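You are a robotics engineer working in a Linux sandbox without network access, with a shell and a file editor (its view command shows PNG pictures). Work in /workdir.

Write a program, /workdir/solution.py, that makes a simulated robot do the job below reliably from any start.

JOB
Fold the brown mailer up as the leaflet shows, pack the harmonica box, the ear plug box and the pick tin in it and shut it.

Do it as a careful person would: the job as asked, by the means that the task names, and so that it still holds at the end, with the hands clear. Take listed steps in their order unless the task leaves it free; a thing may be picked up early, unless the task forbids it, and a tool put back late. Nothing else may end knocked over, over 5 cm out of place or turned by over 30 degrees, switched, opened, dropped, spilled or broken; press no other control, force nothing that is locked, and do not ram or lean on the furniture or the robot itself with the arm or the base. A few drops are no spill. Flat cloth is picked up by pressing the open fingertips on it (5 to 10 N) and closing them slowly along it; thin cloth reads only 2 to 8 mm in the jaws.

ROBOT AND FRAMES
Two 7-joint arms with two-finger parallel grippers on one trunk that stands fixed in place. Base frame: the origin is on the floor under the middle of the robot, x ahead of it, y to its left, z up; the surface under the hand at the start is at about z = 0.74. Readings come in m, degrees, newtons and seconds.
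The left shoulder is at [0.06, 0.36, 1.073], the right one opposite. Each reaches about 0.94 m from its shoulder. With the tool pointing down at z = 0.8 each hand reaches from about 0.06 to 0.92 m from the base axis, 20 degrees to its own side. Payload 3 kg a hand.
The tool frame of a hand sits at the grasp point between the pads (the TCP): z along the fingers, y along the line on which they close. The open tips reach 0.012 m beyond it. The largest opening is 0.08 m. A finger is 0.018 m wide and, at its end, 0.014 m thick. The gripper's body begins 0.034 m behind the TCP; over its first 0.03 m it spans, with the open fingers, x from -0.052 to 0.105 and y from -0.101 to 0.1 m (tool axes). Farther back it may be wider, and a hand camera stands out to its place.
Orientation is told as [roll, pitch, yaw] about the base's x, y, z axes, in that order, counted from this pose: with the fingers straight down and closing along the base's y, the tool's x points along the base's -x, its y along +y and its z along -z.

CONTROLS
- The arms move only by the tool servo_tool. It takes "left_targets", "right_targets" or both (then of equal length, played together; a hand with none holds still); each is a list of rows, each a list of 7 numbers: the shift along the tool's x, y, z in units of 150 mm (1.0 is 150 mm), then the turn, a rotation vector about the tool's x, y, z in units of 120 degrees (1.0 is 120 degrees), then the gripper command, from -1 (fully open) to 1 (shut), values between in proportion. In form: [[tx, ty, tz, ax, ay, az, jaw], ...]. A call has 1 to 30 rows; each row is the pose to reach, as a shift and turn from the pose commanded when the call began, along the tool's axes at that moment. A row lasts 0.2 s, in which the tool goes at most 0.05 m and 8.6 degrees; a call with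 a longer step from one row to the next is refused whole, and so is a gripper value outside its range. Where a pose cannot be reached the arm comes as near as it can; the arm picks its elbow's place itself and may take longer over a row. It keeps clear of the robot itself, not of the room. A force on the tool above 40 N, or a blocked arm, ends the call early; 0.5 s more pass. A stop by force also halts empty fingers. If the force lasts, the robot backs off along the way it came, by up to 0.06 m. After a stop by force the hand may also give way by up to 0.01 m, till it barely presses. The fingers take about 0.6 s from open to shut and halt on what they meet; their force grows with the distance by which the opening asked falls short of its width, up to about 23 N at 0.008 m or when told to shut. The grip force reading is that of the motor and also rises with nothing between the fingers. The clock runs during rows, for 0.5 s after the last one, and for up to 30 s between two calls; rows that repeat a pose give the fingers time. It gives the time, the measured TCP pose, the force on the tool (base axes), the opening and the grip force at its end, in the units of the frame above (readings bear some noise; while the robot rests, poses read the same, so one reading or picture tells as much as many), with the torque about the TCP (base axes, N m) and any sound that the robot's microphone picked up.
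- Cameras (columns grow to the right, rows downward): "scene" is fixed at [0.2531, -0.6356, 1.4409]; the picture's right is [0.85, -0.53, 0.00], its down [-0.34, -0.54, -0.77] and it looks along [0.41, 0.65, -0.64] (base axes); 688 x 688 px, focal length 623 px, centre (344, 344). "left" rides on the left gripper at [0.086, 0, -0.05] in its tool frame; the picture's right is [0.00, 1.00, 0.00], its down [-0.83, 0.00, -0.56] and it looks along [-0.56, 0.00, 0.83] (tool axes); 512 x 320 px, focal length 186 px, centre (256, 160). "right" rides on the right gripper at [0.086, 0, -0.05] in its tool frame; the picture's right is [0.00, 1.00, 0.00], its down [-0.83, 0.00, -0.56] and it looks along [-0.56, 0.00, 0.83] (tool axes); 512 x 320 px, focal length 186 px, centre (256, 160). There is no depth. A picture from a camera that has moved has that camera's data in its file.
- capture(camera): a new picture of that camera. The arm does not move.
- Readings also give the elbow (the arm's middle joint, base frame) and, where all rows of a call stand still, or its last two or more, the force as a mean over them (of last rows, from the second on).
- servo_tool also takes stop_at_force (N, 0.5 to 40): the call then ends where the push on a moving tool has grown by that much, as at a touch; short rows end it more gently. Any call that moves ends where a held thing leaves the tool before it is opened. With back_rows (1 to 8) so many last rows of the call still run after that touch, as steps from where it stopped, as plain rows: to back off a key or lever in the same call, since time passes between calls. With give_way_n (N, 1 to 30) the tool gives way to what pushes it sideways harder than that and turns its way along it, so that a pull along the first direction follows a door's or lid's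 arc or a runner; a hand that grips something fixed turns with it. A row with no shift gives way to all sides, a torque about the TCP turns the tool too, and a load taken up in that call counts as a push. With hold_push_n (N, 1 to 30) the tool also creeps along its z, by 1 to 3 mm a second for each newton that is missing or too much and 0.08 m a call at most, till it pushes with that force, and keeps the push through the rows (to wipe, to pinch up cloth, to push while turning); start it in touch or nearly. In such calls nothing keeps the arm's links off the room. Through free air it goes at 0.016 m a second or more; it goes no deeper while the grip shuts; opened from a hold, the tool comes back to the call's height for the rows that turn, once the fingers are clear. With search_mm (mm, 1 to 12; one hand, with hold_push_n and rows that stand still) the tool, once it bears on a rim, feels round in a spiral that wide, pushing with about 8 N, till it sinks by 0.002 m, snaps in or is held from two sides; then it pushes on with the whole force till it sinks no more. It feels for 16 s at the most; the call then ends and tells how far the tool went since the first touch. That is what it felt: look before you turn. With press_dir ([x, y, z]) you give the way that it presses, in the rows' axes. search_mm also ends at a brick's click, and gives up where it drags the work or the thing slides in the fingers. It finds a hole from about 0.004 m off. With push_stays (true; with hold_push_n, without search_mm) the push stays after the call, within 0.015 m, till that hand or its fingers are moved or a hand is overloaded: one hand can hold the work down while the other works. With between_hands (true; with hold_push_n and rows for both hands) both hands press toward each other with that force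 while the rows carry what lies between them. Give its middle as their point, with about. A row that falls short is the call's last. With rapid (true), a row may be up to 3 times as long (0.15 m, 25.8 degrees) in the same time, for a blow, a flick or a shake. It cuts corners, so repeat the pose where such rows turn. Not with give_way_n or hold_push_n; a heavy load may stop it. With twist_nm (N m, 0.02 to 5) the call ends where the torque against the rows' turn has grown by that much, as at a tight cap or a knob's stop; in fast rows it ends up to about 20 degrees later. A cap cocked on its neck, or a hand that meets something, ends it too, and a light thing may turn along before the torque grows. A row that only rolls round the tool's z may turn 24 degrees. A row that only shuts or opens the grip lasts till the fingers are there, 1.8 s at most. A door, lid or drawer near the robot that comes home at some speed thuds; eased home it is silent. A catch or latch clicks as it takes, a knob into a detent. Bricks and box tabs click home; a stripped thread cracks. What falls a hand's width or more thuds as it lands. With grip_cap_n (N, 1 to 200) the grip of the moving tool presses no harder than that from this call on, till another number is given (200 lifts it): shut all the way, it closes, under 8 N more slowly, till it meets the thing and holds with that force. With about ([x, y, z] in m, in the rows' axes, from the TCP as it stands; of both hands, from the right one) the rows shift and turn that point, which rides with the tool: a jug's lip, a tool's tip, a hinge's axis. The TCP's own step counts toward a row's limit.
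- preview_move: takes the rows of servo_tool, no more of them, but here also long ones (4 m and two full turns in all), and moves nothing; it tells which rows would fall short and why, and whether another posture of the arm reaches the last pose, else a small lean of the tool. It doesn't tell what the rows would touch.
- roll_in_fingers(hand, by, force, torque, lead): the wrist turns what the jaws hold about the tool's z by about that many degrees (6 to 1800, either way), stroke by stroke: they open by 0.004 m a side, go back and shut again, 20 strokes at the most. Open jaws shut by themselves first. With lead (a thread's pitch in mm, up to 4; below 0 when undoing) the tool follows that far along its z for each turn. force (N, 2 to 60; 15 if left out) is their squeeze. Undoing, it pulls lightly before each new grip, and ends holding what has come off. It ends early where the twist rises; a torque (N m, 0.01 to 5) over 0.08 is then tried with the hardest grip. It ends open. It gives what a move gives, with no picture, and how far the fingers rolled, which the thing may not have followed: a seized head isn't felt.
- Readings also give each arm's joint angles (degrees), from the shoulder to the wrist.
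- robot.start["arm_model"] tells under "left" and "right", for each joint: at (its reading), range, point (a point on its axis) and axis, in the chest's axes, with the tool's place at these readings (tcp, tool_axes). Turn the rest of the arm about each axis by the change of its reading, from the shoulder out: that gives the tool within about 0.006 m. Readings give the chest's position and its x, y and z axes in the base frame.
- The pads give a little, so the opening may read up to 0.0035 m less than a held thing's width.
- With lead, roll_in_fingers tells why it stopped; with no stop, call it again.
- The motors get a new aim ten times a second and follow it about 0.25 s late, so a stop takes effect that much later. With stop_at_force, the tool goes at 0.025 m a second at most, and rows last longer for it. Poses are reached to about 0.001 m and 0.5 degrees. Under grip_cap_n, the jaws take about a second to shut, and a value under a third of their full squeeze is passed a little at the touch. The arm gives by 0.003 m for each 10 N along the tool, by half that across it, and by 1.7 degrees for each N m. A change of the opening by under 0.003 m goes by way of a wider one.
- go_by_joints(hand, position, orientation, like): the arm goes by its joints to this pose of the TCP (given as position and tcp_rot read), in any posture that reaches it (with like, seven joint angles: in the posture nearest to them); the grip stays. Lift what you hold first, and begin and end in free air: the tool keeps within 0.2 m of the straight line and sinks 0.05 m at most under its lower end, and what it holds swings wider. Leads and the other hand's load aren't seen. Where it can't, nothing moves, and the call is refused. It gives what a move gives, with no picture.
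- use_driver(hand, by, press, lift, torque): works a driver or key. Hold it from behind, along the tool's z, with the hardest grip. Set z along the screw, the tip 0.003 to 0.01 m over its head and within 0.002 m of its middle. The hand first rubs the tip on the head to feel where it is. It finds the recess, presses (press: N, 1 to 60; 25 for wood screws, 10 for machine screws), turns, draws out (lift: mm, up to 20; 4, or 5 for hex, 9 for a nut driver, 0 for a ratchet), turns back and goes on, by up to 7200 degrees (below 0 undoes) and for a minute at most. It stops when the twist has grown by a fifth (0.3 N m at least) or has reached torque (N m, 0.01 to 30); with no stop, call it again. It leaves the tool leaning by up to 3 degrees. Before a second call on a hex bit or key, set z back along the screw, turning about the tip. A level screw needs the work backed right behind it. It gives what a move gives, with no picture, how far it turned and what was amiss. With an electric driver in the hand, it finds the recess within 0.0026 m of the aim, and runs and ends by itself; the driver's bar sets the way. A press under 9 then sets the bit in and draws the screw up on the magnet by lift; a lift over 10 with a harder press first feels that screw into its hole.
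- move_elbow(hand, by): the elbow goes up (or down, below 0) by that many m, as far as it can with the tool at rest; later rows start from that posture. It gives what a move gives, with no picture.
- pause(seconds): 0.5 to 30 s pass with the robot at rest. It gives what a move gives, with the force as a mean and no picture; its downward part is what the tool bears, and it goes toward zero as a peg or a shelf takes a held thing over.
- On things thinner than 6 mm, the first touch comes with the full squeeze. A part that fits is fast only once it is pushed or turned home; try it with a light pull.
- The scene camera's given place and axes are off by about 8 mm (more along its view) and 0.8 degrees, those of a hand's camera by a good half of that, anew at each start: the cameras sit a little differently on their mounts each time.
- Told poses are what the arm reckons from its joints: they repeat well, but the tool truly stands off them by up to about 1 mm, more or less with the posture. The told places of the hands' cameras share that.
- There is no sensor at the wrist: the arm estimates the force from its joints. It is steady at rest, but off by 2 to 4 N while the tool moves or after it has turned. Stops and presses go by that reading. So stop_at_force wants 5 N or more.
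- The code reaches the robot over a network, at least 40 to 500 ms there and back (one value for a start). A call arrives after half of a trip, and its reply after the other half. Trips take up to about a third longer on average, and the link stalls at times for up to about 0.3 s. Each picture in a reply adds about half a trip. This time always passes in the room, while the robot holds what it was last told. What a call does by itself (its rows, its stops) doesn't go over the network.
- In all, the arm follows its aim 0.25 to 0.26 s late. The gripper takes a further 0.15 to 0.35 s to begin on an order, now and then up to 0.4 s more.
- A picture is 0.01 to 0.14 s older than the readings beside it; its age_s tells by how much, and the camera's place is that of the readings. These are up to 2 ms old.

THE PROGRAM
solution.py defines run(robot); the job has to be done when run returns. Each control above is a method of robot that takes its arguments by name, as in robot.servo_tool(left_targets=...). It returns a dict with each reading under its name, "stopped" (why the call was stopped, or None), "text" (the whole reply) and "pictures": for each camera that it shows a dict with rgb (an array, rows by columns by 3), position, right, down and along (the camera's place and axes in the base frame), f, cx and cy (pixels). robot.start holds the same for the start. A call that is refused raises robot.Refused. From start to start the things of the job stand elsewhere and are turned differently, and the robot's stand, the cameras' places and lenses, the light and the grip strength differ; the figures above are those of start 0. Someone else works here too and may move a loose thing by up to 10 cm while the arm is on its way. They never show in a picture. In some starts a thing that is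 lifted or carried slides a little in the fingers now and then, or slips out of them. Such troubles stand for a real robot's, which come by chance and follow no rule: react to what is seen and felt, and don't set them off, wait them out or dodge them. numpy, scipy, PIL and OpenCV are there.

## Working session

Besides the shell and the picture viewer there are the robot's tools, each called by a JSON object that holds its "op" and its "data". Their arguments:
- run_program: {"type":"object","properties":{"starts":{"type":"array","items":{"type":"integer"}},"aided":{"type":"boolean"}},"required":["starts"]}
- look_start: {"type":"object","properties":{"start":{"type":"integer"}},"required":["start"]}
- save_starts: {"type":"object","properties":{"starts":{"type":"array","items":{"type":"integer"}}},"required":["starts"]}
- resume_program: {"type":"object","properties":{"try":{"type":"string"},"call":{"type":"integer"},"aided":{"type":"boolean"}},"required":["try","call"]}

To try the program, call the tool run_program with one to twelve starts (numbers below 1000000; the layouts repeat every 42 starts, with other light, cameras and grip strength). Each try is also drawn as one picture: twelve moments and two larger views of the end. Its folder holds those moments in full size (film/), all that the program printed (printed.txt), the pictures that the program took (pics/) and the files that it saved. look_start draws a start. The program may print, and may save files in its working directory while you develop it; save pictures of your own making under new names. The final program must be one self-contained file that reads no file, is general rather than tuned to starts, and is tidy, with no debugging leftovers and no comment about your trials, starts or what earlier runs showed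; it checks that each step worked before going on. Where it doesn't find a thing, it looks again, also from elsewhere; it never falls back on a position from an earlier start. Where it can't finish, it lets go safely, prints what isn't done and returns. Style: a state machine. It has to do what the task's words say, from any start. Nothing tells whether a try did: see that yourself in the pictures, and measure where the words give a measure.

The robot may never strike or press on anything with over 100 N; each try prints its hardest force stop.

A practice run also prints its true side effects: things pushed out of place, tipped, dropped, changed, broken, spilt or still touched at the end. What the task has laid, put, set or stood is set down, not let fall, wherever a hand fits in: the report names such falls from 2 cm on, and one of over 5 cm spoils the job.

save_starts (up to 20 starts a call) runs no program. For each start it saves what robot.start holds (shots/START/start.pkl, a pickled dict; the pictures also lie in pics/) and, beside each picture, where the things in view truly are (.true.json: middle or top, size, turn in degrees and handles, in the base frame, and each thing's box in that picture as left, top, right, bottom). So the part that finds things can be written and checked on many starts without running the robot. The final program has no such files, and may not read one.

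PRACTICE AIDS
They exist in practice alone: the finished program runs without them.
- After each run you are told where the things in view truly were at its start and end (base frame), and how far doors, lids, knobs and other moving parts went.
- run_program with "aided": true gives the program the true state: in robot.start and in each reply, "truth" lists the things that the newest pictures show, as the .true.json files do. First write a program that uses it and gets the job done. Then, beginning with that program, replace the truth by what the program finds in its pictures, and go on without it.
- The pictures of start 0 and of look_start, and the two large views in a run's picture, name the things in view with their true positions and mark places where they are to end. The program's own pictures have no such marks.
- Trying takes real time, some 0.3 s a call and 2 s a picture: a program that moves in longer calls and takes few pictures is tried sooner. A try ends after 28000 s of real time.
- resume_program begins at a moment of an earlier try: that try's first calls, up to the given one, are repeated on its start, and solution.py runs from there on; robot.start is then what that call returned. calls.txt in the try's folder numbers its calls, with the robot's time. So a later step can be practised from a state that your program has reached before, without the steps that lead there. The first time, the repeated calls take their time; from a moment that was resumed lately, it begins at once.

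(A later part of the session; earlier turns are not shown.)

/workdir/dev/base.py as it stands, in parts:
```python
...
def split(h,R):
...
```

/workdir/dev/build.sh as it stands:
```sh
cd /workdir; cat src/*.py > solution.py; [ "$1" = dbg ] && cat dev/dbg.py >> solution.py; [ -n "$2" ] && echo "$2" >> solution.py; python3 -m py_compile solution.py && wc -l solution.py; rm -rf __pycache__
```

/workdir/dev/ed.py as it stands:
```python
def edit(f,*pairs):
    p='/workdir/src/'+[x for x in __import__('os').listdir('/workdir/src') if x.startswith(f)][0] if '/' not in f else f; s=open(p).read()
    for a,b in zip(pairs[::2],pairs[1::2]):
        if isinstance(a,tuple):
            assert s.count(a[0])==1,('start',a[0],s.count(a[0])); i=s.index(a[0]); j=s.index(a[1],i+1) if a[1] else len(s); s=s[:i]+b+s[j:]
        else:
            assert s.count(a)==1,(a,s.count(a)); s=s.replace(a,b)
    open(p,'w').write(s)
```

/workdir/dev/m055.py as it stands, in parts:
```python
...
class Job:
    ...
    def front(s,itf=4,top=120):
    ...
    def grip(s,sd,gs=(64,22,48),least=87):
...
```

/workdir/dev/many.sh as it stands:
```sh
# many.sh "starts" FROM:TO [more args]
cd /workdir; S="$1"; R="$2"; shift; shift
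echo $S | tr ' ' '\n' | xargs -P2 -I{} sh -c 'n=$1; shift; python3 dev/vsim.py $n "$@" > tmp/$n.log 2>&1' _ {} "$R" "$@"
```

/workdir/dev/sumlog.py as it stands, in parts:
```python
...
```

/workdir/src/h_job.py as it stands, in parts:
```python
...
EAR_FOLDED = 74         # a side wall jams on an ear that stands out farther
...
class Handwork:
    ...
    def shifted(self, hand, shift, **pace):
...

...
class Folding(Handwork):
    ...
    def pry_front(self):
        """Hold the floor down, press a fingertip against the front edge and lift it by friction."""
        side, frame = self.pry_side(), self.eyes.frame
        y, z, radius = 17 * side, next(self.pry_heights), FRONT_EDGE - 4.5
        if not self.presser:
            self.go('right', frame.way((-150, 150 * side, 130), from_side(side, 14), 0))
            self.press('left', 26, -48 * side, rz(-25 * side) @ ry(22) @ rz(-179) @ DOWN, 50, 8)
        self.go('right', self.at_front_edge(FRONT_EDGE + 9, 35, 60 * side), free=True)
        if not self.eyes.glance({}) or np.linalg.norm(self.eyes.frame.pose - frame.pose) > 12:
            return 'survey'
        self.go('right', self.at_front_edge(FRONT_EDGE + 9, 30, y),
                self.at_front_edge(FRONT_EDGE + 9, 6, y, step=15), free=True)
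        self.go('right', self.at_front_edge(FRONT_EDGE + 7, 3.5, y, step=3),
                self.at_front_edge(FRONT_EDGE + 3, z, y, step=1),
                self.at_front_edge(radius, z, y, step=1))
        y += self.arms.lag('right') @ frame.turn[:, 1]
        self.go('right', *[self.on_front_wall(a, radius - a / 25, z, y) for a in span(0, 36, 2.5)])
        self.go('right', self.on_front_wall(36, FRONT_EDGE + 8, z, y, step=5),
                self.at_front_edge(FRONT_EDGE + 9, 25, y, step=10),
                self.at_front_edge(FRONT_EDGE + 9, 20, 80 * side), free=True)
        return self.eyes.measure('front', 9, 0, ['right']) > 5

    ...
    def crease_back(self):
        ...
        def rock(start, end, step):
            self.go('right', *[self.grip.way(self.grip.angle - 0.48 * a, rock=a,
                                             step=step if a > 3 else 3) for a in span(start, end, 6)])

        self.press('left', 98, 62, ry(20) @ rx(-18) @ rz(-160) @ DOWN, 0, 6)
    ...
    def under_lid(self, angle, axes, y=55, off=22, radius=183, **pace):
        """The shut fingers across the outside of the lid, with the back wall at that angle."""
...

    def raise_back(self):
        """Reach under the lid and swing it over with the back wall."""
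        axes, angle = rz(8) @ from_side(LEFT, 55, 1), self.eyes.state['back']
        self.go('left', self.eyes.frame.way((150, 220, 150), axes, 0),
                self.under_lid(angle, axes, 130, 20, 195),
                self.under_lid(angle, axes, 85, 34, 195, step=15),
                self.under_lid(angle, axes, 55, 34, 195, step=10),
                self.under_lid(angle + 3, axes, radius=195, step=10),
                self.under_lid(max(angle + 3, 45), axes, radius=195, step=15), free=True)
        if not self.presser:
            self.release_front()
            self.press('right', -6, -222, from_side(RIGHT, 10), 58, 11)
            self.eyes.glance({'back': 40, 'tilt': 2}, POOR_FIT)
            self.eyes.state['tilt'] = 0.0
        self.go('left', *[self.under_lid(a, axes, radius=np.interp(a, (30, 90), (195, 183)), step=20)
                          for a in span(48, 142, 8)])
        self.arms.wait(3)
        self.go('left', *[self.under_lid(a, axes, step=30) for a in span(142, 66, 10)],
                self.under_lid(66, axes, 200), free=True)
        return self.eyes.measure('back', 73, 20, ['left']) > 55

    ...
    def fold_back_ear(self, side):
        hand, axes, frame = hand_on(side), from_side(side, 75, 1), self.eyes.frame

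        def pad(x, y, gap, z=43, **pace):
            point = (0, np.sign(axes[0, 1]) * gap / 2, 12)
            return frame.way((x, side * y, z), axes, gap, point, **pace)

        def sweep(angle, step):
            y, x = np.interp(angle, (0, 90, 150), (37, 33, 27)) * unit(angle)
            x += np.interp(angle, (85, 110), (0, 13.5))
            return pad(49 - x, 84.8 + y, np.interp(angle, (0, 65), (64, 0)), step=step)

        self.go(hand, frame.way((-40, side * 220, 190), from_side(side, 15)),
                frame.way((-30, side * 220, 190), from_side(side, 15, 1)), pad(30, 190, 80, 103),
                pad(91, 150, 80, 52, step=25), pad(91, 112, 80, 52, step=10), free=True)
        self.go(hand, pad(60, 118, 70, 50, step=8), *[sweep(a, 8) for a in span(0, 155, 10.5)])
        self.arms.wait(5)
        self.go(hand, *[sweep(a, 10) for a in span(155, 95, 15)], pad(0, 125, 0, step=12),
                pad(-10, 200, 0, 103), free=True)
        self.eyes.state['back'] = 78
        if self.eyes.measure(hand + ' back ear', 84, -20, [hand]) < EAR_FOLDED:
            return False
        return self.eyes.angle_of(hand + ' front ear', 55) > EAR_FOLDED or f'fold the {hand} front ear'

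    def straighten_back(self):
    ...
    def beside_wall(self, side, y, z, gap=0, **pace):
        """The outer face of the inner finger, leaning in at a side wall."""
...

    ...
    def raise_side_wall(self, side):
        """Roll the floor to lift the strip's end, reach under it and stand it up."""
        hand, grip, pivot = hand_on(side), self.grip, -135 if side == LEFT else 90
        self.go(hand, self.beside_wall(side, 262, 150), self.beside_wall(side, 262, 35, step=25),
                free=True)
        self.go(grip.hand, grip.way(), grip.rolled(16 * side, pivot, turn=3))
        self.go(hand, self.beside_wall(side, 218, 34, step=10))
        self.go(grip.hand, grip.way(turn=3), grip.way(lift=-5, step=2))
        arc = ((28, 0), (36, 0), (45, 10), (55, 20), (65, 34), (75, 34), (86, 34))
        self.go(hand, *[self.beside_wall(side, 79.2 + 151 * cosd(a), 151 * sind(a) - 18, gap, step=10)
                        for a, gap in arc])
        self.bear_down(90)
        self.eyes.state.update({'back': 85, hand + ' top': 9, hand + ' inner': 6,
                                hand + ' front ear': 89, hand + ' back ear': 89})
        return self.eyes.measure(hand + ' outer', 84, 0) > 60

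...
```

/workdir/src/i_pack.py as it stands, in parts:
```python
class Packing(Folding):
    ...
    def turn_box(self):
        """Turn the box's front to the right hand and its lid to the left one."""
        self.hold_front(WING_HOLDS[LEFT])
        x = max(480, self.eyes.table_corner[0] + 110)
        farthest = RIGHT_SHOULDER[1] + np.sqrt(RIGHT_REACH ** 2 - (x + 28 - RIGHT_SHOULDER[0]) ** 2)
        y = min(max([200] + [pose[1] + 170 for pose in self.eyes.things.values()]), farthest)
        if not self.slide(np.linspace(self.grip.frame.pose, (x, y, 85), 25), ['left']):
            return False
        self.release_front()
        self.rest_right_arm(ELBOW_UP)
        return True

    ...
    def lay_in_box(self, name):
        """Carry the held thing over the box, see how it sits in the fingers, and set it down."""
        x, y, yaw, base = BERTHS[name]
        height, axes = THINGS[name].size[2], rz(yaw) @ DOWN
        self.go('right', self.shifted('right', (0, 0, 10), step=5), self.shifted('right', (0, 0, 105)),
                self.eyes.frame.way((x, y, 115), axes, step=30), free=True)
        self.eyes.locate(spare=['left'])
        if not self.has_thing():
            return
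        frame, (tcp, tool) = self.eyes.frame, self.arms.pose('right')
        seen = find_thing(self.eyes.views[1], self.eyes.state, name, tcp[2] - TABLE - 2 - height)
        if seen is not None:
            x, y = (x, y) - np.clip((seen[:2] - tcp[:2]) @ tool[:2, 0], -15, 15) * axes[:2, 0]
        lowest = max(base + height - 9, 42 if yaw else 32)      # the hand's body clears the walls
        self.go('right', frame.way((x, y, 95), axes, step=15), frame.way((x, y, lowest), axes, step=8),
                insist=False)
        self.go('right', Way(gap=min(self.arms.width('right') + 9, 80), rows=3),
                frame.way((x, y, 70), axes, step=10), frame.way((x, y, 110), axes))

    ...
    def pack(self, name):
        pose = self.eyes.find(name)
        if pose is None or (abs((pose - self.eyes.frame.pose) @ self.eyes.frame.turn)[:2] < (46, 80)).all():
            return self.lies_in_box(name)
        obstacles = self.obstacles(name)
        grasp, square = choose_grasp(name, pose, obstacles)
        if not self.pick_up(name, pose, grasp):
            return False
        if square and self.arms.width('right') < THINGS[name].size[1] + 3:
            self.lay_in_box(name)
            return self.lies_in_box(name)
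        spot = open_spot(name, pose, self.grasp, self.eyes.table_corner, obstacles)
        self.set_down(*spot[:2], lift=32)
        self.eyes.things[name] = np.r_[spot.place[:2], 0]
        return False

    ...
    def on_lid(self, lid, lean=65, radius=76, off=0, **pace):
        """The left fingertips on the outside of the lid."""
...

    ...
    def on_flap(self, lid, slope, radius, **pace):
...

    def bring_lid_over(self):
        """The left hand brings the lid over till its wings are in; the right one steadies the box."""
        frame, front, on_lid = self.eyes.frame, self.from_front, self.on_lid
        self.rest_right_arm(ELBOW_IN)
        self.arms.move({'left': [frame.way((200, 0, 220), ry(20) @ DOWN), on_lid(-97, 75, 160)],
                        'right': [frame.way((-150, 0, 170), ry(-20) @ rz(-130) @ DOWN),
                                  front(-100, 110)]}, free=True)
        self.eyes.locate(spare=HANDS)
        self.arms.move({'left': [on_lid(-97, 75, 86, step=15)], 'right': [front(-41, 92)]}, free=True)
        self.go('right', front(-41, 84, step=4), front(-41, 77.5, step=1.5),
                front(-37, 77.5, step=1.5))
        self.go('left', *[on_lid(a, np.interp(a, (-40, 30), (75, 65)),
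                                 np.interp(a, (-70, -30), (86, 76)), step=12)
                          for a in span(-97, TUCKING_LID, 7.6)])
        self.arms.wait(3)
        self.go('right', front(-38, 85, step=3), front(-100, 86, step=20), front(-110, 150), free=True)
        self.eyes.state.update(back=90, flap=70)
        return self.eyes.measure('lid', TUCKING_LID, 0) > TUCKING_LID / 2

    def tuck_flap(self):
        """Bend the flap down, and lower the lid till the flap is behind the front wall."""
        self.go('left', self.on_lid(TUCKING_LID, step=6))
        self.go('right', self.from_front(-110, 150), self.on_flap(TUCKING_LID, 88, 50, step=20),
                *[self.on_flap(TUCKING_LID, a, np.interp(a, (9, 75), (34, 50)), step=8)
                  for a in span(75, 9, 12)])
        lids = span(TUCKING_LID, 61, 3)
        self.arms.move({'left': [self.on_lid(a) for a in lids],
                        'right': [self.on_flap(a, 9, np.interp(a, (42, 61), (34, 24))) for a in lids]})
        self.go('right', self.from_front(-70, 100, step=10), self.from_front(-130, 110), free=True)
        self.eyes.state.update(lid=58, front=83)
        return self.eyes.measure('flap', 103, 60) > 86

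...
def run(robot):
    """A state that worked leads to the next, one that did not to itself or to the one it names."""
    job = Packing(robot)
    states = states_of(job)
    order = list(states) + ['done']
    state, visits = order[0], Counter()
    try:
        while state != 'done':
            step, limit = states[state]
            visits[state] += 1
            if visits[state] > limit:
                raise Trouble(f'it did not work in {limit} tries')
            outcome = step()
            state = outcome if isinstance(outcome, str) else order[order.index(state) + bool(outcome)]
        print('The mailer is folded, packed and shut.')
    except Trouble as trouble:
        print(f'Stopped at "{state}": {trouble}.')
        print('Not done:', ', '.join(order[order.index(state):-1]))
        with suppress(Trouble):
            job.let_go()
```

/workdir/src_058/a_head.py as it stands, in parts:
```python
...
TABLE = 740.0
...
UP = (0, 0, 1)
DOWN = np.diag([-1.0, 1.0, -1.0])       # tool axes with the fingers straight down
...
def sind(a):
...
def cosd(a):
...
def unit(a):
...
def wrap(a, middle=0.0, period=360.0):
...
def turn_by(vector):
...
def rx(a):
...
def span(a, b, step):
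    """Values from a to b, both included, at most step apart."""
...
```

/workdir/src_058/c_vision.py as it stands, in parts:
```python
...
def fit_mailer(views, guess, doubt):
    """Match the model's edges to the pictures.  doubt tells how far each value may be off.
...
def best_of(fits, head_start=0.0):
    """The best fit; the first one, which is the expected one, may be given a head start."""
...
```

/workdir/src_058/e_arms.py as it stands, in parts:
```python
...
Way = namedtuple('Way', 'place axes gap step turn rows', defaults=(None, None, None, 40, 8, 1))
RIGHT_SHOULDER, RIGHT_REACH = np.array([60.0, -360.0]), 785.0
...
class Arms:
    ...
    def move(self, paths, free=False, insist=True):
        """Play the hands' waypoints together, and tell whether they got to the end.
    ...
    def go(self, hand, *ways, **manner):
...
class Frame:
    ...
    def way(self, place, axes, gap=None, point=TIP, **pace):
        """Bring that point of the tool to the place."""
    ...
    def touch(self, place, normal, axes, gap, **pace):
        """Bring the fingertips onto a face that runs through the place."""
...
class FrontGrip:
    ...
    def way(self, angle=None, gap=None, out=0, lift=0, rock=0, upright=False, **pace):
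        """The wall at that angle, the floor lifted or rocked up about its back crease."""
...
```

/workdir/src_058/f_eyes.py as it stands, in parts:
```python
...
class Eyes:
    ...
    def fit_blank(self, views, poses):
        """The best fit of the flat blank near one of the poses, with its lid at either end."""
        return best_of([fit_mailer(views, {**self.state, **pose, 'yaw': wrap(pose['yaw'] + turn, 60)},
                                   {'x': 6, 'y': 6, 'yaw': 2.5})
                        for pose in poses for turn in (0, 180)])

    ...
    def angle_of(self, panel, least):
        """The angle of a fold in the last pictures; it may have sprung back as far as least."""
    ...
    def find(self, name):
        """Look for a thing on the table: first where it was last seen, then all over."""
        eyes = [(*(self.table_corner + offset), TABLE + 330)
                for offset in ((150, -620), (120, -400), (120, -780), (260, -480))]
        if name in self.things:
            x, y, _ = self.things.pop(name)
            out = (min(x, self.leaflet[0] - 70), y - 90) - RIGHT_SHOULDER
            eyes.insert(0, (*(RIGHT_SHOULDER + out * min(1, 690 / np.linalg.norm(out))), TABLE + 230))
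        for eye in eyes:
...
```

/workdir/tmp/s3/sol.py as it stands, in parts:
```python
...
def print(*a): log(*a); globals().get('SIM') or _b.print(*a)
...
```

```bash
cd /workdir && cat src/d_search.py src/g_plan.py; cat src/*.py | awk 'length>100' | wc -l
```

```text
CELL = 4.0
GRID_X, GRID_Y = np.arange(60, 1200, CELL), np.arange(-560, 760, CELL)
LEAFLET_SLOPE = 0.53
Thing = namedtuple('Thing', 'size bevel hues')
THINGS = {'ear plug box': Thing((68, 48, 18), 0, [(95, 175)]),
          'pick tin': Thing((61, 37, 17), 4, [(-15, 12), (-15, 14)]),
          'harmonica box': Thing((106, 32, 22), 0, [(205, 255), (212, 255), (215, 255)])}


def yellow_slopes(views, state):
    """A map of the table plane, seen from above: the way in which it gets more like the wood."""
    ground = np.stack(np.meshgrid(GRID_X, GRID_Y, [TABLE + 1.5], indexing='ij'), -1)[:, :, 0]
    total, count = 0.0, 0.0
    for view in views:
        pixel = view.project(state, ground).astype(np.float32)
        yellow = np.log(cv2.remap(view.colour, pixel, None, cv2.INTER_LINEAR) + 1) @ CHANNELS[2]
        slope = np.dstack(np.gradient(cv2.GaussianBlur(yellow, (0, 0), 1.2)))
        seen = view.shows(state, ground[::3, ::3].reshape(-1, 3)).reshape(len(GRID_X[::3]), -1)
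        seen = cv2.erode(cv2.resize(seen.astype(np.float32), yellow.shape[::-1]), np.ones((5, 5)))
        total += seen[..., None] * slope / (np.linalg.norm(slope, axis=2, keepdims=True) + 0.4)
        count += seen[..., None]
    return (total / np.maximum(count, 1)).astype(np.float32)


def blank_candidates(slopes, count=3):
    """The poses at which the flat blank's outline suits the map best."""
    half = 72
    cells = np.stack(np.meshgrid(*[np.arange(-half, half + 1) * CELL] * 2, indexing='ij'), -1)
    found = []
    for yaw in range(-120, 240, 4):
        card = BLANK.panel_at(cells @ rz(yaw)[:2, :2]) < 255
        outward = -np.dstack(np.gradient(cv2.GaussianBlur(card.astype(np.float32), (0, 0), 1.5)))
        _, score, _, (j, i) = cv2.minMaxLoc(cv2.matchTemplate(slopes, outward, cv2.TM_CCORR))
        found.append((score, {'x': GRID_X[i + half], 'y': GRID_Y[j + half], 'yaw': float(yaw)}))
    peaks = [b for a, b, c in zip(found[-1:] + found, found, found[1:] + found)
             if a[0] < b[0] >= c[0]]
    return [pose for _, pose in sorted(peaks, key=lambda peak: -peak[0])[:count]]


def table_corner(slopes, state):
    """Where the table's front edge (x) and its left edge (y) run, around the mailer."""
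    rise = slopes[:, GRID_Y < state['y'] + 200, 0].sum(1)
    front = GRID_X[np.argmax(rise * (GRID_X < state['x']))]
    fall = -slopes[(GRID_X > front) & (GRID_X < front + 550), :, 1].sum(0)
    return np.array([front, GRID_Y[np.argmax(fall * (GRID_Y > state['y']))]])


def leaflet_corner(views, state, table):
    """The left end of the foot of the pale leaflet that leans at the back of the table."""
    spots = np.array([(*(table + (x, -y)), TABLE)
                      for x in range(260, 440, 4) for y in range(330, 600, 4)])
    rim = np.array([[(0, -2 * d, 0), (LEAFLET_SLOPE * d, 0, d)] for d in range(5, 80, 5)])
    inward, score = np.array([(4, 0, 6), (0, -6, 0)]), 0.0
    for view in views:
        pale = np.minimum(view.colour[..., 2] / view.colour[..., 0], 0.8)
        for sign in (1, -1):
            pixel = view.project(state, spots[:, None] + (rim + sign * inward).reshape(-1, 3))
            score += sign * cv2.remap(pale, pixel.astype(np.float32), None, cv2.INTER_LINEAR,
                                      borderMode=cv2.BORDER_REPLICATE).sum(1)
    return spots[np.argmax(score), :2]


def thing_corners(name, pose, base=0.0):
    (length, width, height), bevel, _ = THINGS[name]
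    box = np.vstack([corners((-x, -y, 0), (x, y, height))
                     for x, y in np.array([length, width]) / 2 - np.eye(2) * bevel])
    return box @ rz(pose[2]).T + (pose[0], pose[1], TABLE + base)


def find_thing(view, state, name, base=0.0):
    """x, y and yaw of a thing that lies flat at that height, from the outline of its colour."""
    length, width, height = THINGS[name].size
    ways = unit(np.arange(0, 360, 10))
    eye, axes = view.camera(state)
    best, least = None, 0.06
    for hues in THINGS[name].hues:
        mask = view.coloured(state, hues)
        for contour in cv2.findContours(mask, cv2.RETR_EXTERNAL, cv2.CHAIN_APPROX_SIMPLE)[0]:
            hull = cv2.convexHull(contour)[:, 0]
            rays = np.c_[(hull - view.middle) / view.focal, np.ones(len(hull))] @ axes.T
            if cv2.contourArea(hull) < 150 or rays[:, 2].max() > -0.1:
                continue
            top = eye + rays * (TABLE + base + 0.7 * height - eye[2]) / rays[:, 2:]
            middle, sides, angle = cv2.minAreaRect(top[:, :2].astype(np.float32))
            if not (0.7 < max(sides) / length < 1.6 and 0.7 < min(sides) / width < 2.2):
                continue
            extent = (hull @ ways).max(0)

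            def misfit(pose):
                pixel = view.project(state, thing_corners(name, pose, base))
                gaps = (pixel @ ways).max(0) - extent
                return gaps - np.clip(gaps.mean(), 0, 2.5)      # colour ends short of the edge

            fit = least_squares(misfit, [*middle, angle + 90 * (sides[1] > sides[0])], method='lm')
            error = np.sqrt(np.mean(fit.fun ** 2) / cv2.contourArea(hull))
            if error < least:
                best, least = fit.x, error
    return best


# ---------------------------------------------------------------- finding room

# Where the right hand stands out farthest from the mailer: place, axes and gap.
FARTHEST_RIGHT = [((-8, -275, 29), rx(28) @ DOWN, 0), ((86, -158, 127), from_side(RIGHT, 80), 0),
                  ((47, -150, 52), from_side(RIGHT, 75, 1), 80)]


def shortfall(value, wanted):
    return np.maximum(wanted - value, 0)


def leaflet_points(corner):
    """The sloping face and the left end of the leaflet's stand."""
    heights = range(0, 270, 15)
    face = [(LEAFLET_SLOPE * z, -y, z) for z in heights for y in range(0, 420, 15)]
    end = [(x, 0, z) for z in heights for x in range(0, 200, 15) if x > LEAFLET_SLOPE * z]
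    return np.array(face + end) + (*corner, TABLE)


def thing_points(things):
    """Points all over the tops of the things."""
    grid = np.array([(x, y, 1) for x in np.linspace(-0.5, 0.5, 7) for y in (-0.5, 0, 0.5)])
    return np.vstack([np.zeros((0, 3))] + [Frame(*pose).to_base(grid * THINGS[name].size)
                                           for name, pose in things.items()])


def hand_clearance(way, points):
    inside = (points - way.place) @ way.axes
    low, high = hand_boxes(way.gap).transpose(1, 0, 2)[:, :, None]
    return np.maximum(low - inside, inside - high).max(2).min()


class Room:
    """Where the open blank can lie and be slid without pushing anything."""

    def __init__(self, eyes):
        self.corner = eyes.table_corner
        self.obstacles = np.vstack([leaflet_points(eyes.leaflet), thing_points(eyes.things)])
        self.points = self.obstacles[self.obstacles[:, 2] < TABLE + 25, :2] @ (1, 1j)
        air = (BLANK.map[::BLANK.SCALE, ::BLANK.SCALE] == 255).astype(np.uint8)
        self.distance = (cv2.distanceTransform(air, cv2.DIST_L2, 5)
                         - cv2.distanceTransform(1 - air, cv2.DIST_L2, 5))

    def clearance(self, poses):
        seen = (self.points - (poses[..., :2] @ (1, 1j))[..., None]) \
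            * np.exp(-1j * np.radians(poses[..., 2:]))
        i, j = (np.clip(v + BLANK.BORDER, 0, len(self.distance) - 1).astype(int)
                for v in (seen.real, seen.imag))
        return self.distance[i, j].min(-1)

    def work_place(self, lid_flat):
        """The pose for folding: on the table, in reach of both hands, and with room for them.

        Behind a lid that lies flat, the left hand needs room to the wall of the room.
        """
        farthest = min(self.corner[0] + 188, 620) if lid_flat else 620
        nearest = min(max(475, self.corner[0] + 100), farthest)
        poses = np.array([(x, y, 0) for x in span(nearest, farthest, 8)
                          for y in self.corner[1] - np.arange(110, 210, 8)])
        reach = np.linalg.norm(poses[:, :2] - (50, 28) - RIGHT_SHOULDER, axis=1)
        for_blank = self.clearance(poses)
        for_hand = np.array([[hand_clearance(Frame(*pose).way(*reaching), self.obstacles)
                              for reaching in FARTHEST_RIGHT] for pose in poses])
        cost = (np.linalg.norm(poses[:, :2] - (492, self.corner[1] - 170), axis=1)
                + 2 * shortfall(for_blank, 40) + 5 * shortfall(for_blank, 8)
                + (2 * shortfall(for_hand, 25) + 10 * shortfall(for_hand, 12)).sum(1)
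                + 20 * shortfall(RIGHT_REACH, reach))
        return poses[np.argmin(cost)]

    def path(self, start, goal, grip_y):
        """Poses from start to goal, by way of the detour that keeps best clear."""
        detours = np.random.default_rng(0).normal(size=(300, 1, 3)) * (50, 60, 15)
        detours[0] = 0
        share = np.linspace(0, 1, 25)[:, None]
        poses = start + (goal - start) * share + detours * np.sin(np.pi * share)
        hand = poses[..., :2] @ (1, 1j) + (-70 + 1j * grip_y) * np.exp(1j * np.radians(poses[..., 2]))
        faults = (shortfall(self.clearance(poses), 15)
                  + 3 * shortfall(RIGHT_REACH, abs(hand - RIGHT_SHOULDER @ (1, 1j)))
                  + 3 * shortfall(poses[..., 0] - self.corner[0], 80)
                  + 3 * shortfall(self.corner[1] - poses[..., 1], 110))
        length = np.linalg.norm(np.diff(poses, axis=1) * (1, 1, 3), axis=2).sum(1)
        return poses[np.argmin(3 * faults.sum(1) + length)]


def grasps_of(name, pose):
    """Ways to take a thing from above, the best first, and whether they take it squarely across.

    For a thing that lies far off, the hand leans toward its shoulder.
    """
    length, width, height = THINGS[name].size
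    out = pose[:2] - RIGHT_SHOULDER
    reach = np.linalg.norm(out)
    lean = turn_by(np.r_[out[1], -out[0], 0] / reach * np.clip((reach + 15 - RIGHT_REACH) / 4, 0, 22))
    frame, grasps = Frame(*pose[:2], 0), []
    for skew, gap in ((0, width + 24), (0, width + 12), (90, length + 12), (22, 80), (-22, 80)):
        for yaw in wrap(pose[2] + skew, 45, 180) + np.array([0, 180]):
            if gap <= 80 and yaw < 200:
                axes = lean @ rz(yaw) @ DOWN
                ways = frame.way((0, 0, height - 10), axes, gap), frame.touch((0, 0, 3), UP, axes, gap)
                grasps.append((max(ways, key=lambda way: way.place[2]), skew == 0))
    return grasps


def choose_grasp(name, pose, obstacles):
    return max(grasps_of(name, pose), key=lambda grasp: min(hand_clearance(grasp[0], obstacles), 5))


def open_spot(name, pose, grasp, corner, obstacles):
    """Where to set down a thing that is held askew, so that it can then be taken squarely."""
    skew = lean_and_yaw('right', grasp.axes)[2] - pose[2]
    low = obstacles[obstacles[:, 2] < TABLE + 80, :2]

    def merit(spot):
        x, y, yaw = spot
        hands = [Way(np.r_[x, y, grasp.place[2]], rz(yaw) @ DOWN, 80),
                 grasps_of(name, (x, y, yaw - skew))[0][0]]
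        room = min(30, np.linalg.norm(low - (x, y), axis=1).min() - THINGS[name].size[0] / 2,
                   *(hand_clearance(hand, obstacles) for hand in hands))
        return (room - np.linalg.norm(pose[:2] - (x, y)) / 50
                - shortfall(RIGHT_REACH - 40, np.linalg.norm(RIGHT_SHOULDER - (x, y))))

    x, y, yaw = max([(*(corner + (x, -y)), yaw) for x in range(80, 260, 35)
                     for y in range(340, 590, 30) for yaw in (0, 45, 90, 135)], key=merit)
    return Way(np.r_[x, y, grasp.place[2]], rz(yaw) @ DOWN)


20
```

```bash
cd /workdir && for f in src/*.py; do awk -v f=$f 'length>100{print f":"NR": "length}' $f; done | tr '\n' ' '; cat > /tmp/e.py <<'EOF'
from ed import edit
edit('f_', '''        return best_of([fit_mailer(views, {**self.state, **pose, 'yaw': wrap(pose['yaw'] + turn, 60)},
                                   {'x': 6, 'y': 6, 'yaw': 2.5})
                        for pose in poses for turn in (0, 180)])''',
'''        guesses = [{**self.state, **pose, 'yaw': wrap(pose['yaw'] + turn, 60)}
                   for pose in poses for turn in (0, 180)]
        doubt = {'x': 6, 'y': 6, 'yaw': 2.5}
        return best_of([fit_mailer(views, guess, doubt) for guess in guesses])''',
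'''            eyes.insert(0, (*(RIGHT_SHOULDER + out * min(1, 690 / np.linalg.norm(out))), TABLE + 230))''',
'''            out *= min(1, 690 / np.linalg.norm(out))
            eyes.insert(0, (*(RIGHT_SHOULDER + out), TABLE + 230))''')
edit('g_', '''        hand = poses[..., :2] @ (1, 1j) + (-70 + 1j * grip_y) * np.exp(1j * np.radians(poses[..., 2]))
''', '''        heading = np.exp(1j * np.radians(poses[..., 2]))
        hand = poses[..., :2] @ (1, 1j) + (-70 + 1j * grip_y) * heading
''',
'''    lean = turn_by(np.r_[out[1], -out[0], 0] / reach * np.clip((reach + 15 - RIGHT_REACH) / 4, 0, 22))
''', '''    hinge = np.r_[out[1], -out[0], 0] / reach
    lean = turn_by(hinge * np.clip((reach + 15 - RIGHT_REACH) / 4, 0, 22))
''',
'''                ways = frame.way((0, 0, height - 10), axes, gap), frame.touch((0, 0, 3), UP, axes, gap)
''', '''                ways = (frame.way((0, 0, height - 10), axes, gap),
                        frame.touch((0, 0, 3), UP, axes, gap))
''')
edit('h_', '''            self.go('right', *[self.grip.way(self.grip.angle - 0.48 * a, rock=a,
                                             step=step if a > 3 else 3) for a in span(start, end, 6)])
''', '''            self.go('right', *[
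                self.grip.way(self.grip.angle - 0.48 * a, rock=a, step=step if a > 3 else 3)
                for a in span(start, end, 6)])
''',
'''        self.go('left', *[self.under_lid(a, axes, radius=np.interp(a, (30, 90), (195, 183)), step=20)
                          for a in span(48, 142, 8)])
''', '''        self.go('left', *[
            self.under_lid(a, axes, radius=np.interp(a, (30, 90), (195, 183)), step=20)
            for a in span(48, 142, 8)])
''',
'''        return self.eyes.angle_of(hand + ' front ear', 55) > EAR_FOLDED or f'fold the {hand} front ear'
''', '''        if self.eyes.angle_of(hand + ' front ear', 55) < EAR_FOLDED:
            return f'fold the {hand} front ear'
        return True
''',
'''        self.go(hand, *[self.beside_wall(side, 79.2 + 151 * cosd(a), 151 * sind(a) - 18, gap, step=10)
                        for a, gap in arc])
''', '''        self.go(hand, *[self.beside_wall(side, *(151 * unit(a) + (79.2, -18)), gap, step=10)
                        for a, gap in arc])
''')
edit('i_', '''        farthest = RIGHT_SHOULDER[1] + np.sqrt(RIGHT_REACH ** 2 - (x + 28 - RIGHT_SHOULDER[0]) ** 2)
''', '''        ahead = x + 28 - RIGHT_SHOULDER[0]
        farthest = RIGHT_SHOULDER[1] + np.sqrt(RIGHT_REACH ** 2 - ahead ** 2)
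''',
'''        self.go('right', self.shifted('right', (0, 0, 10), step=5), self.shifted('right', (0, 0, 105)),
                self.eyes.frame.way((x, y, 115), axes, step=30), free=True)
''', '''        self.go('right', self.shifted('right', (0, 0, 10), step=5),
                self.shifted('right', (0, 0, 105)),
                self.eyes.frame.way((x, y, 115), axes, step=30), free=True)
''',
'''        self.go('right', frame.way((x, y, 95), axes, step=15), frame.way((x, y, lowest), axes, step=8),
                insist=False)
''', '''        self.go('right', frame.way((x, y, 95), axes, step=15),
                frame.way((x, y, lowest), axes, step=8), insist=False)
''',
'''        pose = self.eyes.find(name)
        if pose is None or (abs((pose - self.eyes.frame.pose) @ self.eyes.frame.turn)[:2] < (46, 80)).all():
''', '''        """Lay the thing in the box; if it can only be taken askew, move it into the open first."""
        pose, frame = self.eyes.find(name), self.eyes.frame
        if pose is None or (abs((pose - frame.pose) @ frame.turn)[:2] < (46, 80)).all():
''',
'''"""The left hand brings the lid over till its wings are in; the right one steadies the box."""''',
'''"""The left hand brings the lid over till its wings are in; the right steadies the box."""''',
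'''        self.arms.move({'left': [on_lid(-97, 75, 86, step=15)], 'right': [front(-41, 92)]}, free=True)
''', '''        self.arms.move({'left': [on_lid(-97, 75, 86, step=15)], 'right': [front(-41, 92)]},
                       free=True)
''',
'''        self.go('right', front(-38, 85, step=3), front(-100, 86, step=20), front(-110, 150), free=True)
''', '''        self.go('right', front(-38, 85, step=3), front(-100, 86, step=20), front(-110, 150),
                free=True)
''',
'''        self.arms.move({'left': [self.on_lid(a) for a in lids],
                        'right': [self.on_flap(a, 9, np.interp(a, (42, 61), (34, 24))) for a in lids]})
''', '''        radii = np.linspace(34, 24, len(lids))
        self.arms.move({'left': [self.on_lid(a) for a in lids],
                        'right': [self.on_flap(a, 9, radius) for a, radius in zip(lids, radii)]})
''',
'''            state = outcome if isinstance(outcome, str) else order[order.index(state) + bool(outcome)]
''', '''            if isinstance(outcome, str):
                state = outcome
            elif outcome:
                state = order[order.index(state) + 1]
''')
EOF
dev/py /tmp/e.py; echo; for f in src/*.py; do awk -v f=$f 'length>100{print f":"NR": "$0}' $f; done; sh dev/build.sh dbg; sh dev/many.sh "10 31" : >/dev/null 2>&1; python3 dev/sumlog.py 10 31 | cut -c1-220 | head -30
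```

```text
src/f_eyes.py:31: 102 src/f_eyes.py:117: 102 src/g_plan.py:76: 102 src/g_plan.py:93: 102 src/g_plan.py:99: 103 src/h_job.py:270: 102 src/h_job.py:300: 101 src/h_job.py:379: 103 src/h_job.py:384: 101 src/h_job.py:401: 101 src/h_job.py:412: 102 src/h_job.py:432: 102 src/i_pack.py:63: 103 src/i_pack.py:73: 103 src/i_pack.py:89: 108 src/i_pack.py:127: 102 src/i_pack.py:134: 102 src/i_pack.py:141: 103 src/i_pack.py:153: 103 src/i_pack.py:217: 102 
src/h_job.py:388:         self.go('left', self.under_lid(68, axes, 200, 35), self.under_lid(68, axes, off=35, step=25),
src/h_job.py:405:         return self.eyes.frame.way((-8, side * 89.7, z), rx(-side * lean) @ DOWN, gap, point, **pace)
src/h_job.py:436:         self.go(hand, *[astride(z, gap, rows=4) for z, gap in ((41, 15), (44, 12), (47, 9), (50, 6))],
1772 solution.py
10 LT~l.body:31@15.18 RT~r.body:18@16.22 | STOP@26.1 FW=85 BW=89 LID=91 TF=88
31 right~J6LOW:15@21.5 LT~l.body:31@15.18 RT~r.body:18@16.22 | STOP@26.1 FW=85 BW=89 LID=91 TF=88
```

```bash
cd /workdir && cat > /tmp/e.py <<'EOF'
from ed import edit
edit('h_', '''        self.go('left', self.under_lid(68, axes, 200, 35), self.under_lid(68, axes, off=35, step=25),
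                free=True)
''', '''        self.go('left', self.under_lid(68, axes, 200, 35),
                self.under_lid(68, axes, off=35, step=25), free=True)
''',
'''        point = (0, side * max(gap, 9) / 2, 12)
        return self.eyes.frame.way((-8, side * 89.7, z), rx(-side * lean) @ DOWN, gap, point, **pace)
''', '''        axes, point = rx(-side * lean) @ DOWN, (0, side * max(gap, 9) / 2, 12)
        return self.eyes.frame.way((-8, side * 89.7, z), axes, gap, point, **pace)
''',
'''        self.go(hand, *[astride(z, gap, rows=4) for z, gap in ((41, 15), (44, 12), (47, 9), (50, 6))],
                Way(gap=0, rows=2))
''', '''        squeeze = ((41, 15), (44, 12), (47, 9), (50, 6))
        self.go(hand, *[astride(*stage, rows=4) for stage in squeeze], Way(gap=0, rows=2))
''')
EOF
dev/py /tmp/e.py; sh dev/build.sh dbg; sh dev/many.sh "3 22" : >/dev/null 2>&1; python3 dev/sumlog.py 3 22 | cut -c1-220 | head; python3 - <<'EOF'
import glob,collections,re
c=collections.Counter()
for d in glob.glob('/workdir/runs/05[4-8]_start*'):
    c[int(d.split('start')[1])%42]+=1
print({k:c[k] for k in range(42)})
EOF
```

```text
1772 solution.py
3 LT~l.body:29@15.17 RT~r.body:15@16.22 base~ear:2@26.3 | STOP@26.1 FW=85 BW=89 LID=91 TF=88
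22 LT~l.body:28@15.18 RT~r.body:17@16.21 | STOP@26.1 FW=85 BW=89 LID=91 TF=88
{0: 0, 1: 1, 2: 1, 3: 3, 4: 0, 5: 3, 6: 3, 7: 1, 8: 0, 9: 2, 10: 2, 11: 0, 12: 1, 13: 0, 14: 2, 15: 0, 16: 0, 17: 0, 18: 0, 19: 0, 20: 2, 21: 0, 22: 1, 23: 1, 24: 0, 25: 1, 26: 1, 27: 0, 28: 0, 29: 1, 30: 2, 31: 3, 32: 2, 33: 0, 34: 0, 35: 0, 36: 0, 37: 0, 38: 0, 39: 0, 40: 0, 41: 0}
```

{"op": "run_program", "data": {"starts": [168,172,176,179,181,183,184,185,186,187,189,201], "aided": true}}

```text
start 168: the program ran to its end; ended at 695 s after 296 calls; force stops 0; side effects: none; picture: runs/059_start168/film.png
truly, at the start (base frame, m): brown mailer middle [0.583, 0.185, 0.741], turned -97.0 degrees; harmonica box middle [0.572, -0.14, 0.751], turned -24.0 degrees; brown mailer inside top [0.587, 0.185, 0.743], turned -97.0 degrees; ear plug box middle [0.443, -0.058, 0.749], turned 54.0 degrees; pick tin middle [0.666, -0.052, 0.748], turned 38.0 degrees; brown mailer left outer wall middle [0.598, 0.309, 0.741], turned to -0.0 degrees (shut 90.0, open 0.0); brown mailer left wall top middle [0.603, 0.349, 0.741], turned to 0.0 degrees (shut 90.0, open 0.0); brown mailer left front ear middle [0.513, 0.302, 0.741], turned to -0.0 degrees (shut 90.0, open 0.0); brown mailer left inner wall middle [0.608, 0.388, 0.741], turned to 0.0 degrees (shut 90.0, open 0.0); brown mailer right inner wall middle [0.557, -0.017, 0.741], turned to 0.0 degrees (shut 90.0, open 0.0); brown mailer left back ear middle [0.679, 0.281, 0.741], turned to 0.0 degrees (shut 90.0, open 0.0); folded blue baby shirt middle [0.595, -0.295, 0.77], turned -89.0 degrees; brown mailer front wall middle [0.498, 0.196, 0.741], turned to -0.0 degrees (shut 90.0, open 0.0); brown mailer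 right wall top middle [0.562, 0.022, 0.741], turned to 0.0 degrees (shut 90.0, open 0.0); folded grey baby shirt middle [0.603, -0.292, 0.75], turned -91.0 degrees; brown mailer back wall middle [0.668, 0.175, 0.741], turned to -0.0 degrees (shut 90.0, open 0.0)
truly, at the end (base frame, m): brown mailer middle [0.504, 0.201, 0.741], turned -5.0 degrees; brown mailer front wall middle [0.5, 0.153, 0.778], turned to 89.8 degrees (shut 90.0, open 0.0); brown mailer lid middle [0.504, 0.202, 0.812], turned to 92.1 degrees (shut 90.0, open 0.0); brown mailer tuck flap middle [0.5, 0.155, 0.777], turned to 87.5 degrees (shut 90.0, open 0.0); brown mailer left wall top middle [0.419, 0.209, 0.815], turned to 82.2 degrees (shut 90.0, open 0.0); brown mailer back wall middle [0.509, 0.25, 0.778], turned to 90.6 degrees (shut 90.0, open 0.0); brown mailer right wall top middle [0.589, 0.194, 0.815], turned to 84.5 degrees (shut 90.0, open 0.0); brown mailer right inner wall middle [0.585, 0.194, 0.78], turned to 94.9 degrees (shut 90.0, open 0.0); brown mailer left inner wall middle [0.423, 0.209, 0.78], turned to 97.2 degrees (shut 90.0, open 0.0); brown mailer right outer wall middle [0.592, 0.193, 0.778], turned to 89.6 degrees (shut 90.0, open 0.0); brown mailer left outer wall middle [0.416, 0.21, 0.778], turned to 89.7 degrees (shut 90.0, open 0.0); brown mailer left front ear middle [0.417, 0.182, 0.777], turned to 89.4 degrees (shut 90.0, open 0.0); folded blue baby shirt middle [0.595, -0.295, 0.77], turned -89.0 degrees; folded grey baby shirt middle [0.603, -0.292, 0.75], turned -91.0 degrees; mailer leaflet middle [0.84, -0.256, 0.873], turned -89.0 degrees
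truly, parts that move: brown mailer left outer wall turns from 90 (shut) to 0 (open) degrees: -0 at the start, -0 to 90.3 on the way, 89.7 at the end; brown mailer left wall top turns from 90 (shut) to 0 (open) degrees: 0 at the start, -3.2 to 96 on the way, 82.2 at the end; brown mailer left front ear turns from 90 (shut) to 0 (open) degrees: -0 at the start, -0 to 153.8 on the way, 89.4 at the end; brown mailer left inner wall turns from 90 (shut) to 0 (open) degrees: 0 at the start, -3.2 to 111.3 on the way, 97.2 at the end; brown mailer right inner wall turns from 90 (shut) to 0 (open) degrees: 0 at the start, -1.2 to 100.6 on the way, 94.9 at the end; brown mailer left back ear turns from 90 (shut) to 0 (open) degrees: 0 at the start, -38.5 to 144.8 on the way, 89.4 at the end; brown mailer front wall turns from 90 (shut) to 0 (open) degrees: -0 at the start, -0 to 118.5 on the way, 89.8 at the end; brown mailer right wall top turns from 90 (shut) to 0 (open) degrees: 0 at the start, -1.3 to 96.6 on the way, 84.5 at the end
The mailer is folded, packed and shut.

start 172: the program ran to its end; ended at 636 s after 283 calls; force stops 0; side effects: none; picture: runs/059_start172/film.png
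truly, at the start (base frame, m): brown mailer middle [0.487, 0.147, 0.741], turned -69.0 degrees; harmonica box middle [0.532, -0.19, 0.751], turned -8.0 degrees; brown mailer inside top [0.49, 0.149, 0.743], turned -69.0 degrees; ear plug box middle [0.414, -0.159, 0.749], turned 140.0 degrees; pick tin middle [0.667, 0.007, 0.748], turned 154.0 degrees; folded blue baby shirt middle [0.545, -0.345, 0.77], turned -89.0 degrees; folded grey baby shirt middle [0.553, -0.342, 0.75], turned -91.0 degrees; brown mailer left back ear middle [0.526, 0.277, 0.741], turned to 0.0 degrees (shut 90.0, open 0.0); brown mailer left lid wing middle [0.605, 0.305, 0.741], turned to 0.0 degrees (shut 90.0, open 0.0); brown mailer back wall middle [0.566, 0.179, 0.741], turned to -0.0 degrees (shut 90.0, open 0.0); mailer leaflet middle [0.782, -0.271, 0.873], turned -88.0 degrees; brown mailer lid middle [0.644, 0.209, 0.741], turned to -0.0 degrees (shut 90.0, open 0.0); brown mailer right inner wall middle [0.561, -0.042, 0.741], turned to 0.0 degrees (shut 90.0, open 0.0); brown mailer left outer wall middle [0.441, 0.264, 0.741], turned to -0.0 degrees (shut 90.0, open 0.0); brown mailer tuck flap middle [0.719, 0.239, 0.741], turned to -0.0 degrees (shut 90.0, open 0.0); brown mailer right wall top middle [0.547, -0.006, 0.741], turned to 0.0 degrees (shut 90.0, open 0.0)
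truly, at the end (base frame, m): brown mailer middle [0.479, 0.205, 0.741], turned -4.0 degrees; brown mailer front wall middle [0.476, 0.156, 0.778], turned to 89.4 degrees (shut 90.0, open 0.0); brown mailer lid middle [0.479, 0.206, 0.812], turned to 91.8 degrees (shut 90.0, open 0.0); brown mailer tuck flap middle [0.476, 0.159, 0.777], turned to 87.8 degrees (shut 90.0, open 0.0); brown mailer left wall top middle [0.394, 0.211, 0.815], turned to 81.7 degrees (shut 90.0, open 0.0); brown mailer back wall middle [0.482, 0.254, 0.778], turned to 91.0 degrees (shut 90.0, open 0.0); brown mailer right wall top middle [0.564, 0.2, 0.815], turned to 82.1 degrees (shut 90.0, open 0.0); brown mailer left lid wing middle [0.405, 0.213, 0.786], turned to 95.0 degrees (shut 90.0, open 0.0); brown mailer right inner wall middle [0.561, 0.2, 0.78], turned to 97.3 degrees (shut 90.0, open 0.0); brown mailer left inner wall middle [0.398, 0.21, 0.78], turned to 97.7 degrees (shut 90.0, open 0.0); brown mailer right outer wall middle [0.568, 0.2, 0.778], turned to 89.7 degrees (shut 90.0, open 0.0); brown mailer left outer wall middle [0.391, 0.211, 0.778], turned to 89.7 degrees (shut 90.0, open 0.0); folded grey baby shirt middle [0.553, -0.342, 0.75], turned -91.0 degrees; folded blue baby shirt middle [0.545, -0.345, 0.77], turned -89.0 degrees; mailer leaflet middle [0.782, -0.271, 0.873], turned -88.0 degrees
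truly, parts that move: brown mailer left back ear turns from 90 (shut) to 0 (open) degrees: 0 at the start, -39.3 to 141.3 on the way, 89.4 at the end; brown mailer left lid wing turns from 90 (shut) to 0 (open) degrees: 0 at the start, -8.2 to 161.7 on the way, 95 at the end; brown mailer back wall turns from 90 (shut) to 0 (open) degrees: -0 at the start, -0 to 151.3 on the way, 91 at the end; brown mailer lid turns from 90 (shut) to 0 (open) degrees: -0 at the start, -113.3 to 91.8 on the way, 91.8 at the end; brown mailer right inner wall turns from 90 (shut) to 0 (open) degrees: 0 at the start, -1.4 to 107.8 on the way, 97.3 at the end; brown mailer left outer wall turns from 90 (shut) to 0 (open) degrees: -0 at the start, -3.1 to 90.3 on the way, 89.7 at the end; brown mailer tuck flap turns from 90 (shut) to 0 (open) degrees: -0 at the start, -0 to 115 on the way, 87.8 at the end; brown mailer right wall top turns from 90 (shut) to 0 (open) degrees: 0 at the start, -1.5 to 96.9 on the way, 82.1 at the end
The mailer is folded, packed and shut.

start 176: the program ran to its end; ended at 735 s after 305 calls; force stops 0; side effects: none; picture: runs/059_start176/film.png
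truly, at the start (base frame, m): brown mailer middle [0.53, 0.196, 0.741], turned -59.0 degrees; harmonica box middle [0.445, -0.129, 0.751], turned -4.0 degrees; brown mailer inside top [0.534, 0.198, 0.743], turned -59.0 degrees; ear plug box middle [0.343, -0.154, 0.749], turned 86.0 degrees; pick tin middle [0.567, -0.087, 0.748], turned 67.0 degrees; mailer leaflet middle [0.747, -0.254, 0.873], turned -89.0 degrees; folded blue baby shirt middle [0.495, -0.295, 0.77], turned -89.0 degrees; folded grey baby shirt middle [0.503, -0.292, 0.75], turned -91.0 degrees; brown mailer right inner wall middle [0.634, 0.021, 0.741], turned to 0.0 degrees (shut 90.0, open 0.0); brown mailer left outer wall middle [0.466, 0.303, 0.741], turned to -0.0 degrees (shut 90.0, open 0.0); brown mailer left wall top middle [0.446, 0.337, 0.741], turned to 0.0 degrees (shut 90.0, open 0.0); brown mailer left front ear middle [0.404, 0.244, 0.741], turned to -0.0 degrees (shut 90.0, open 0.0); brown mailer left inner wall middle [0.426, 0.371, 0.741], turned to 0.0 degrees (shut 90.0, open 0.0); brown mailer left back ear middle [0.548, 0.33, 0.741], turned to 0.0 degrees (shut 90.0, open 0.0); brown mailer right wall top middle [0.614, 0.054, 0.741], turned to 0.0 degrees (shut 90.0, open 0.0); brown mailer front wall middle [0.457, 0.152, 0.741], turned to -0.0 degrees (shut 90.0, open 0.0)
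truly, at the end (base frame, m): brown mailer lid middle [0.478, 0.206, 0.812], turned to 91.7 degrees (shut 90.0, open 0.0); brown mailer front wall middle [0.475, 0.156, 0.778], turned to 89.5 degrees (shut 90.0, open 0.0); brown mailer tuck flap middle [0.475, 0.159, 0.777], turned to 87.9 degrees (shut 90.0, open 0.0); brown mailer left wall top middle [0.393, 0.21, 0.815], turned to 81.9 degrees (shut 90.0, open 0.0); brown mailer back wall middle [0.48, 0.254, 0.778], turned to 90.9 degrees (shut 90.0, open 0.0); brown mailer right wall top middle [0.563, 0.201, 0.815], turned to 81.2 degrees (shut 90.0, open 0.0); brown mailer left lid wing middle [0.403, 0.212, 0.786], turned to 94.1 degrees (shut 90.0, open 0.0); brown mailer right inner wall middle [0.559, 0.201, 0.78], turned to 98.2 degrees (shut 90.0, open 0.0); brown mailer left inner wall middle [0.396, 0.21, 0.78], turned to 97.4 degrees (shut 90.0, open 0.0); brown mailer right outer wall middle [0.566, 0.201, 0.778], turned to 89.7 degrees (shut 90.0, open 0.0); brown mailer left outer wall middle [0.389, 0.21, 0.778], turned to 89.7 degrees (shut 90.0, open 0.0); brown mailer left front ear middle [0.391, 0.182, 0.777], turned to 89.4 degrees (shut 90.0, open 0.0); folded grey baby shirt middle [0.503, -0.292, 0.75], turned -91.0 degrees; folded blue baby shirt middle [0.495, -0.295, 0.77], turned -89.0 degrees; mailer leaflet middle [0.747, -0.254, 0.873], turned -89.0 degrees
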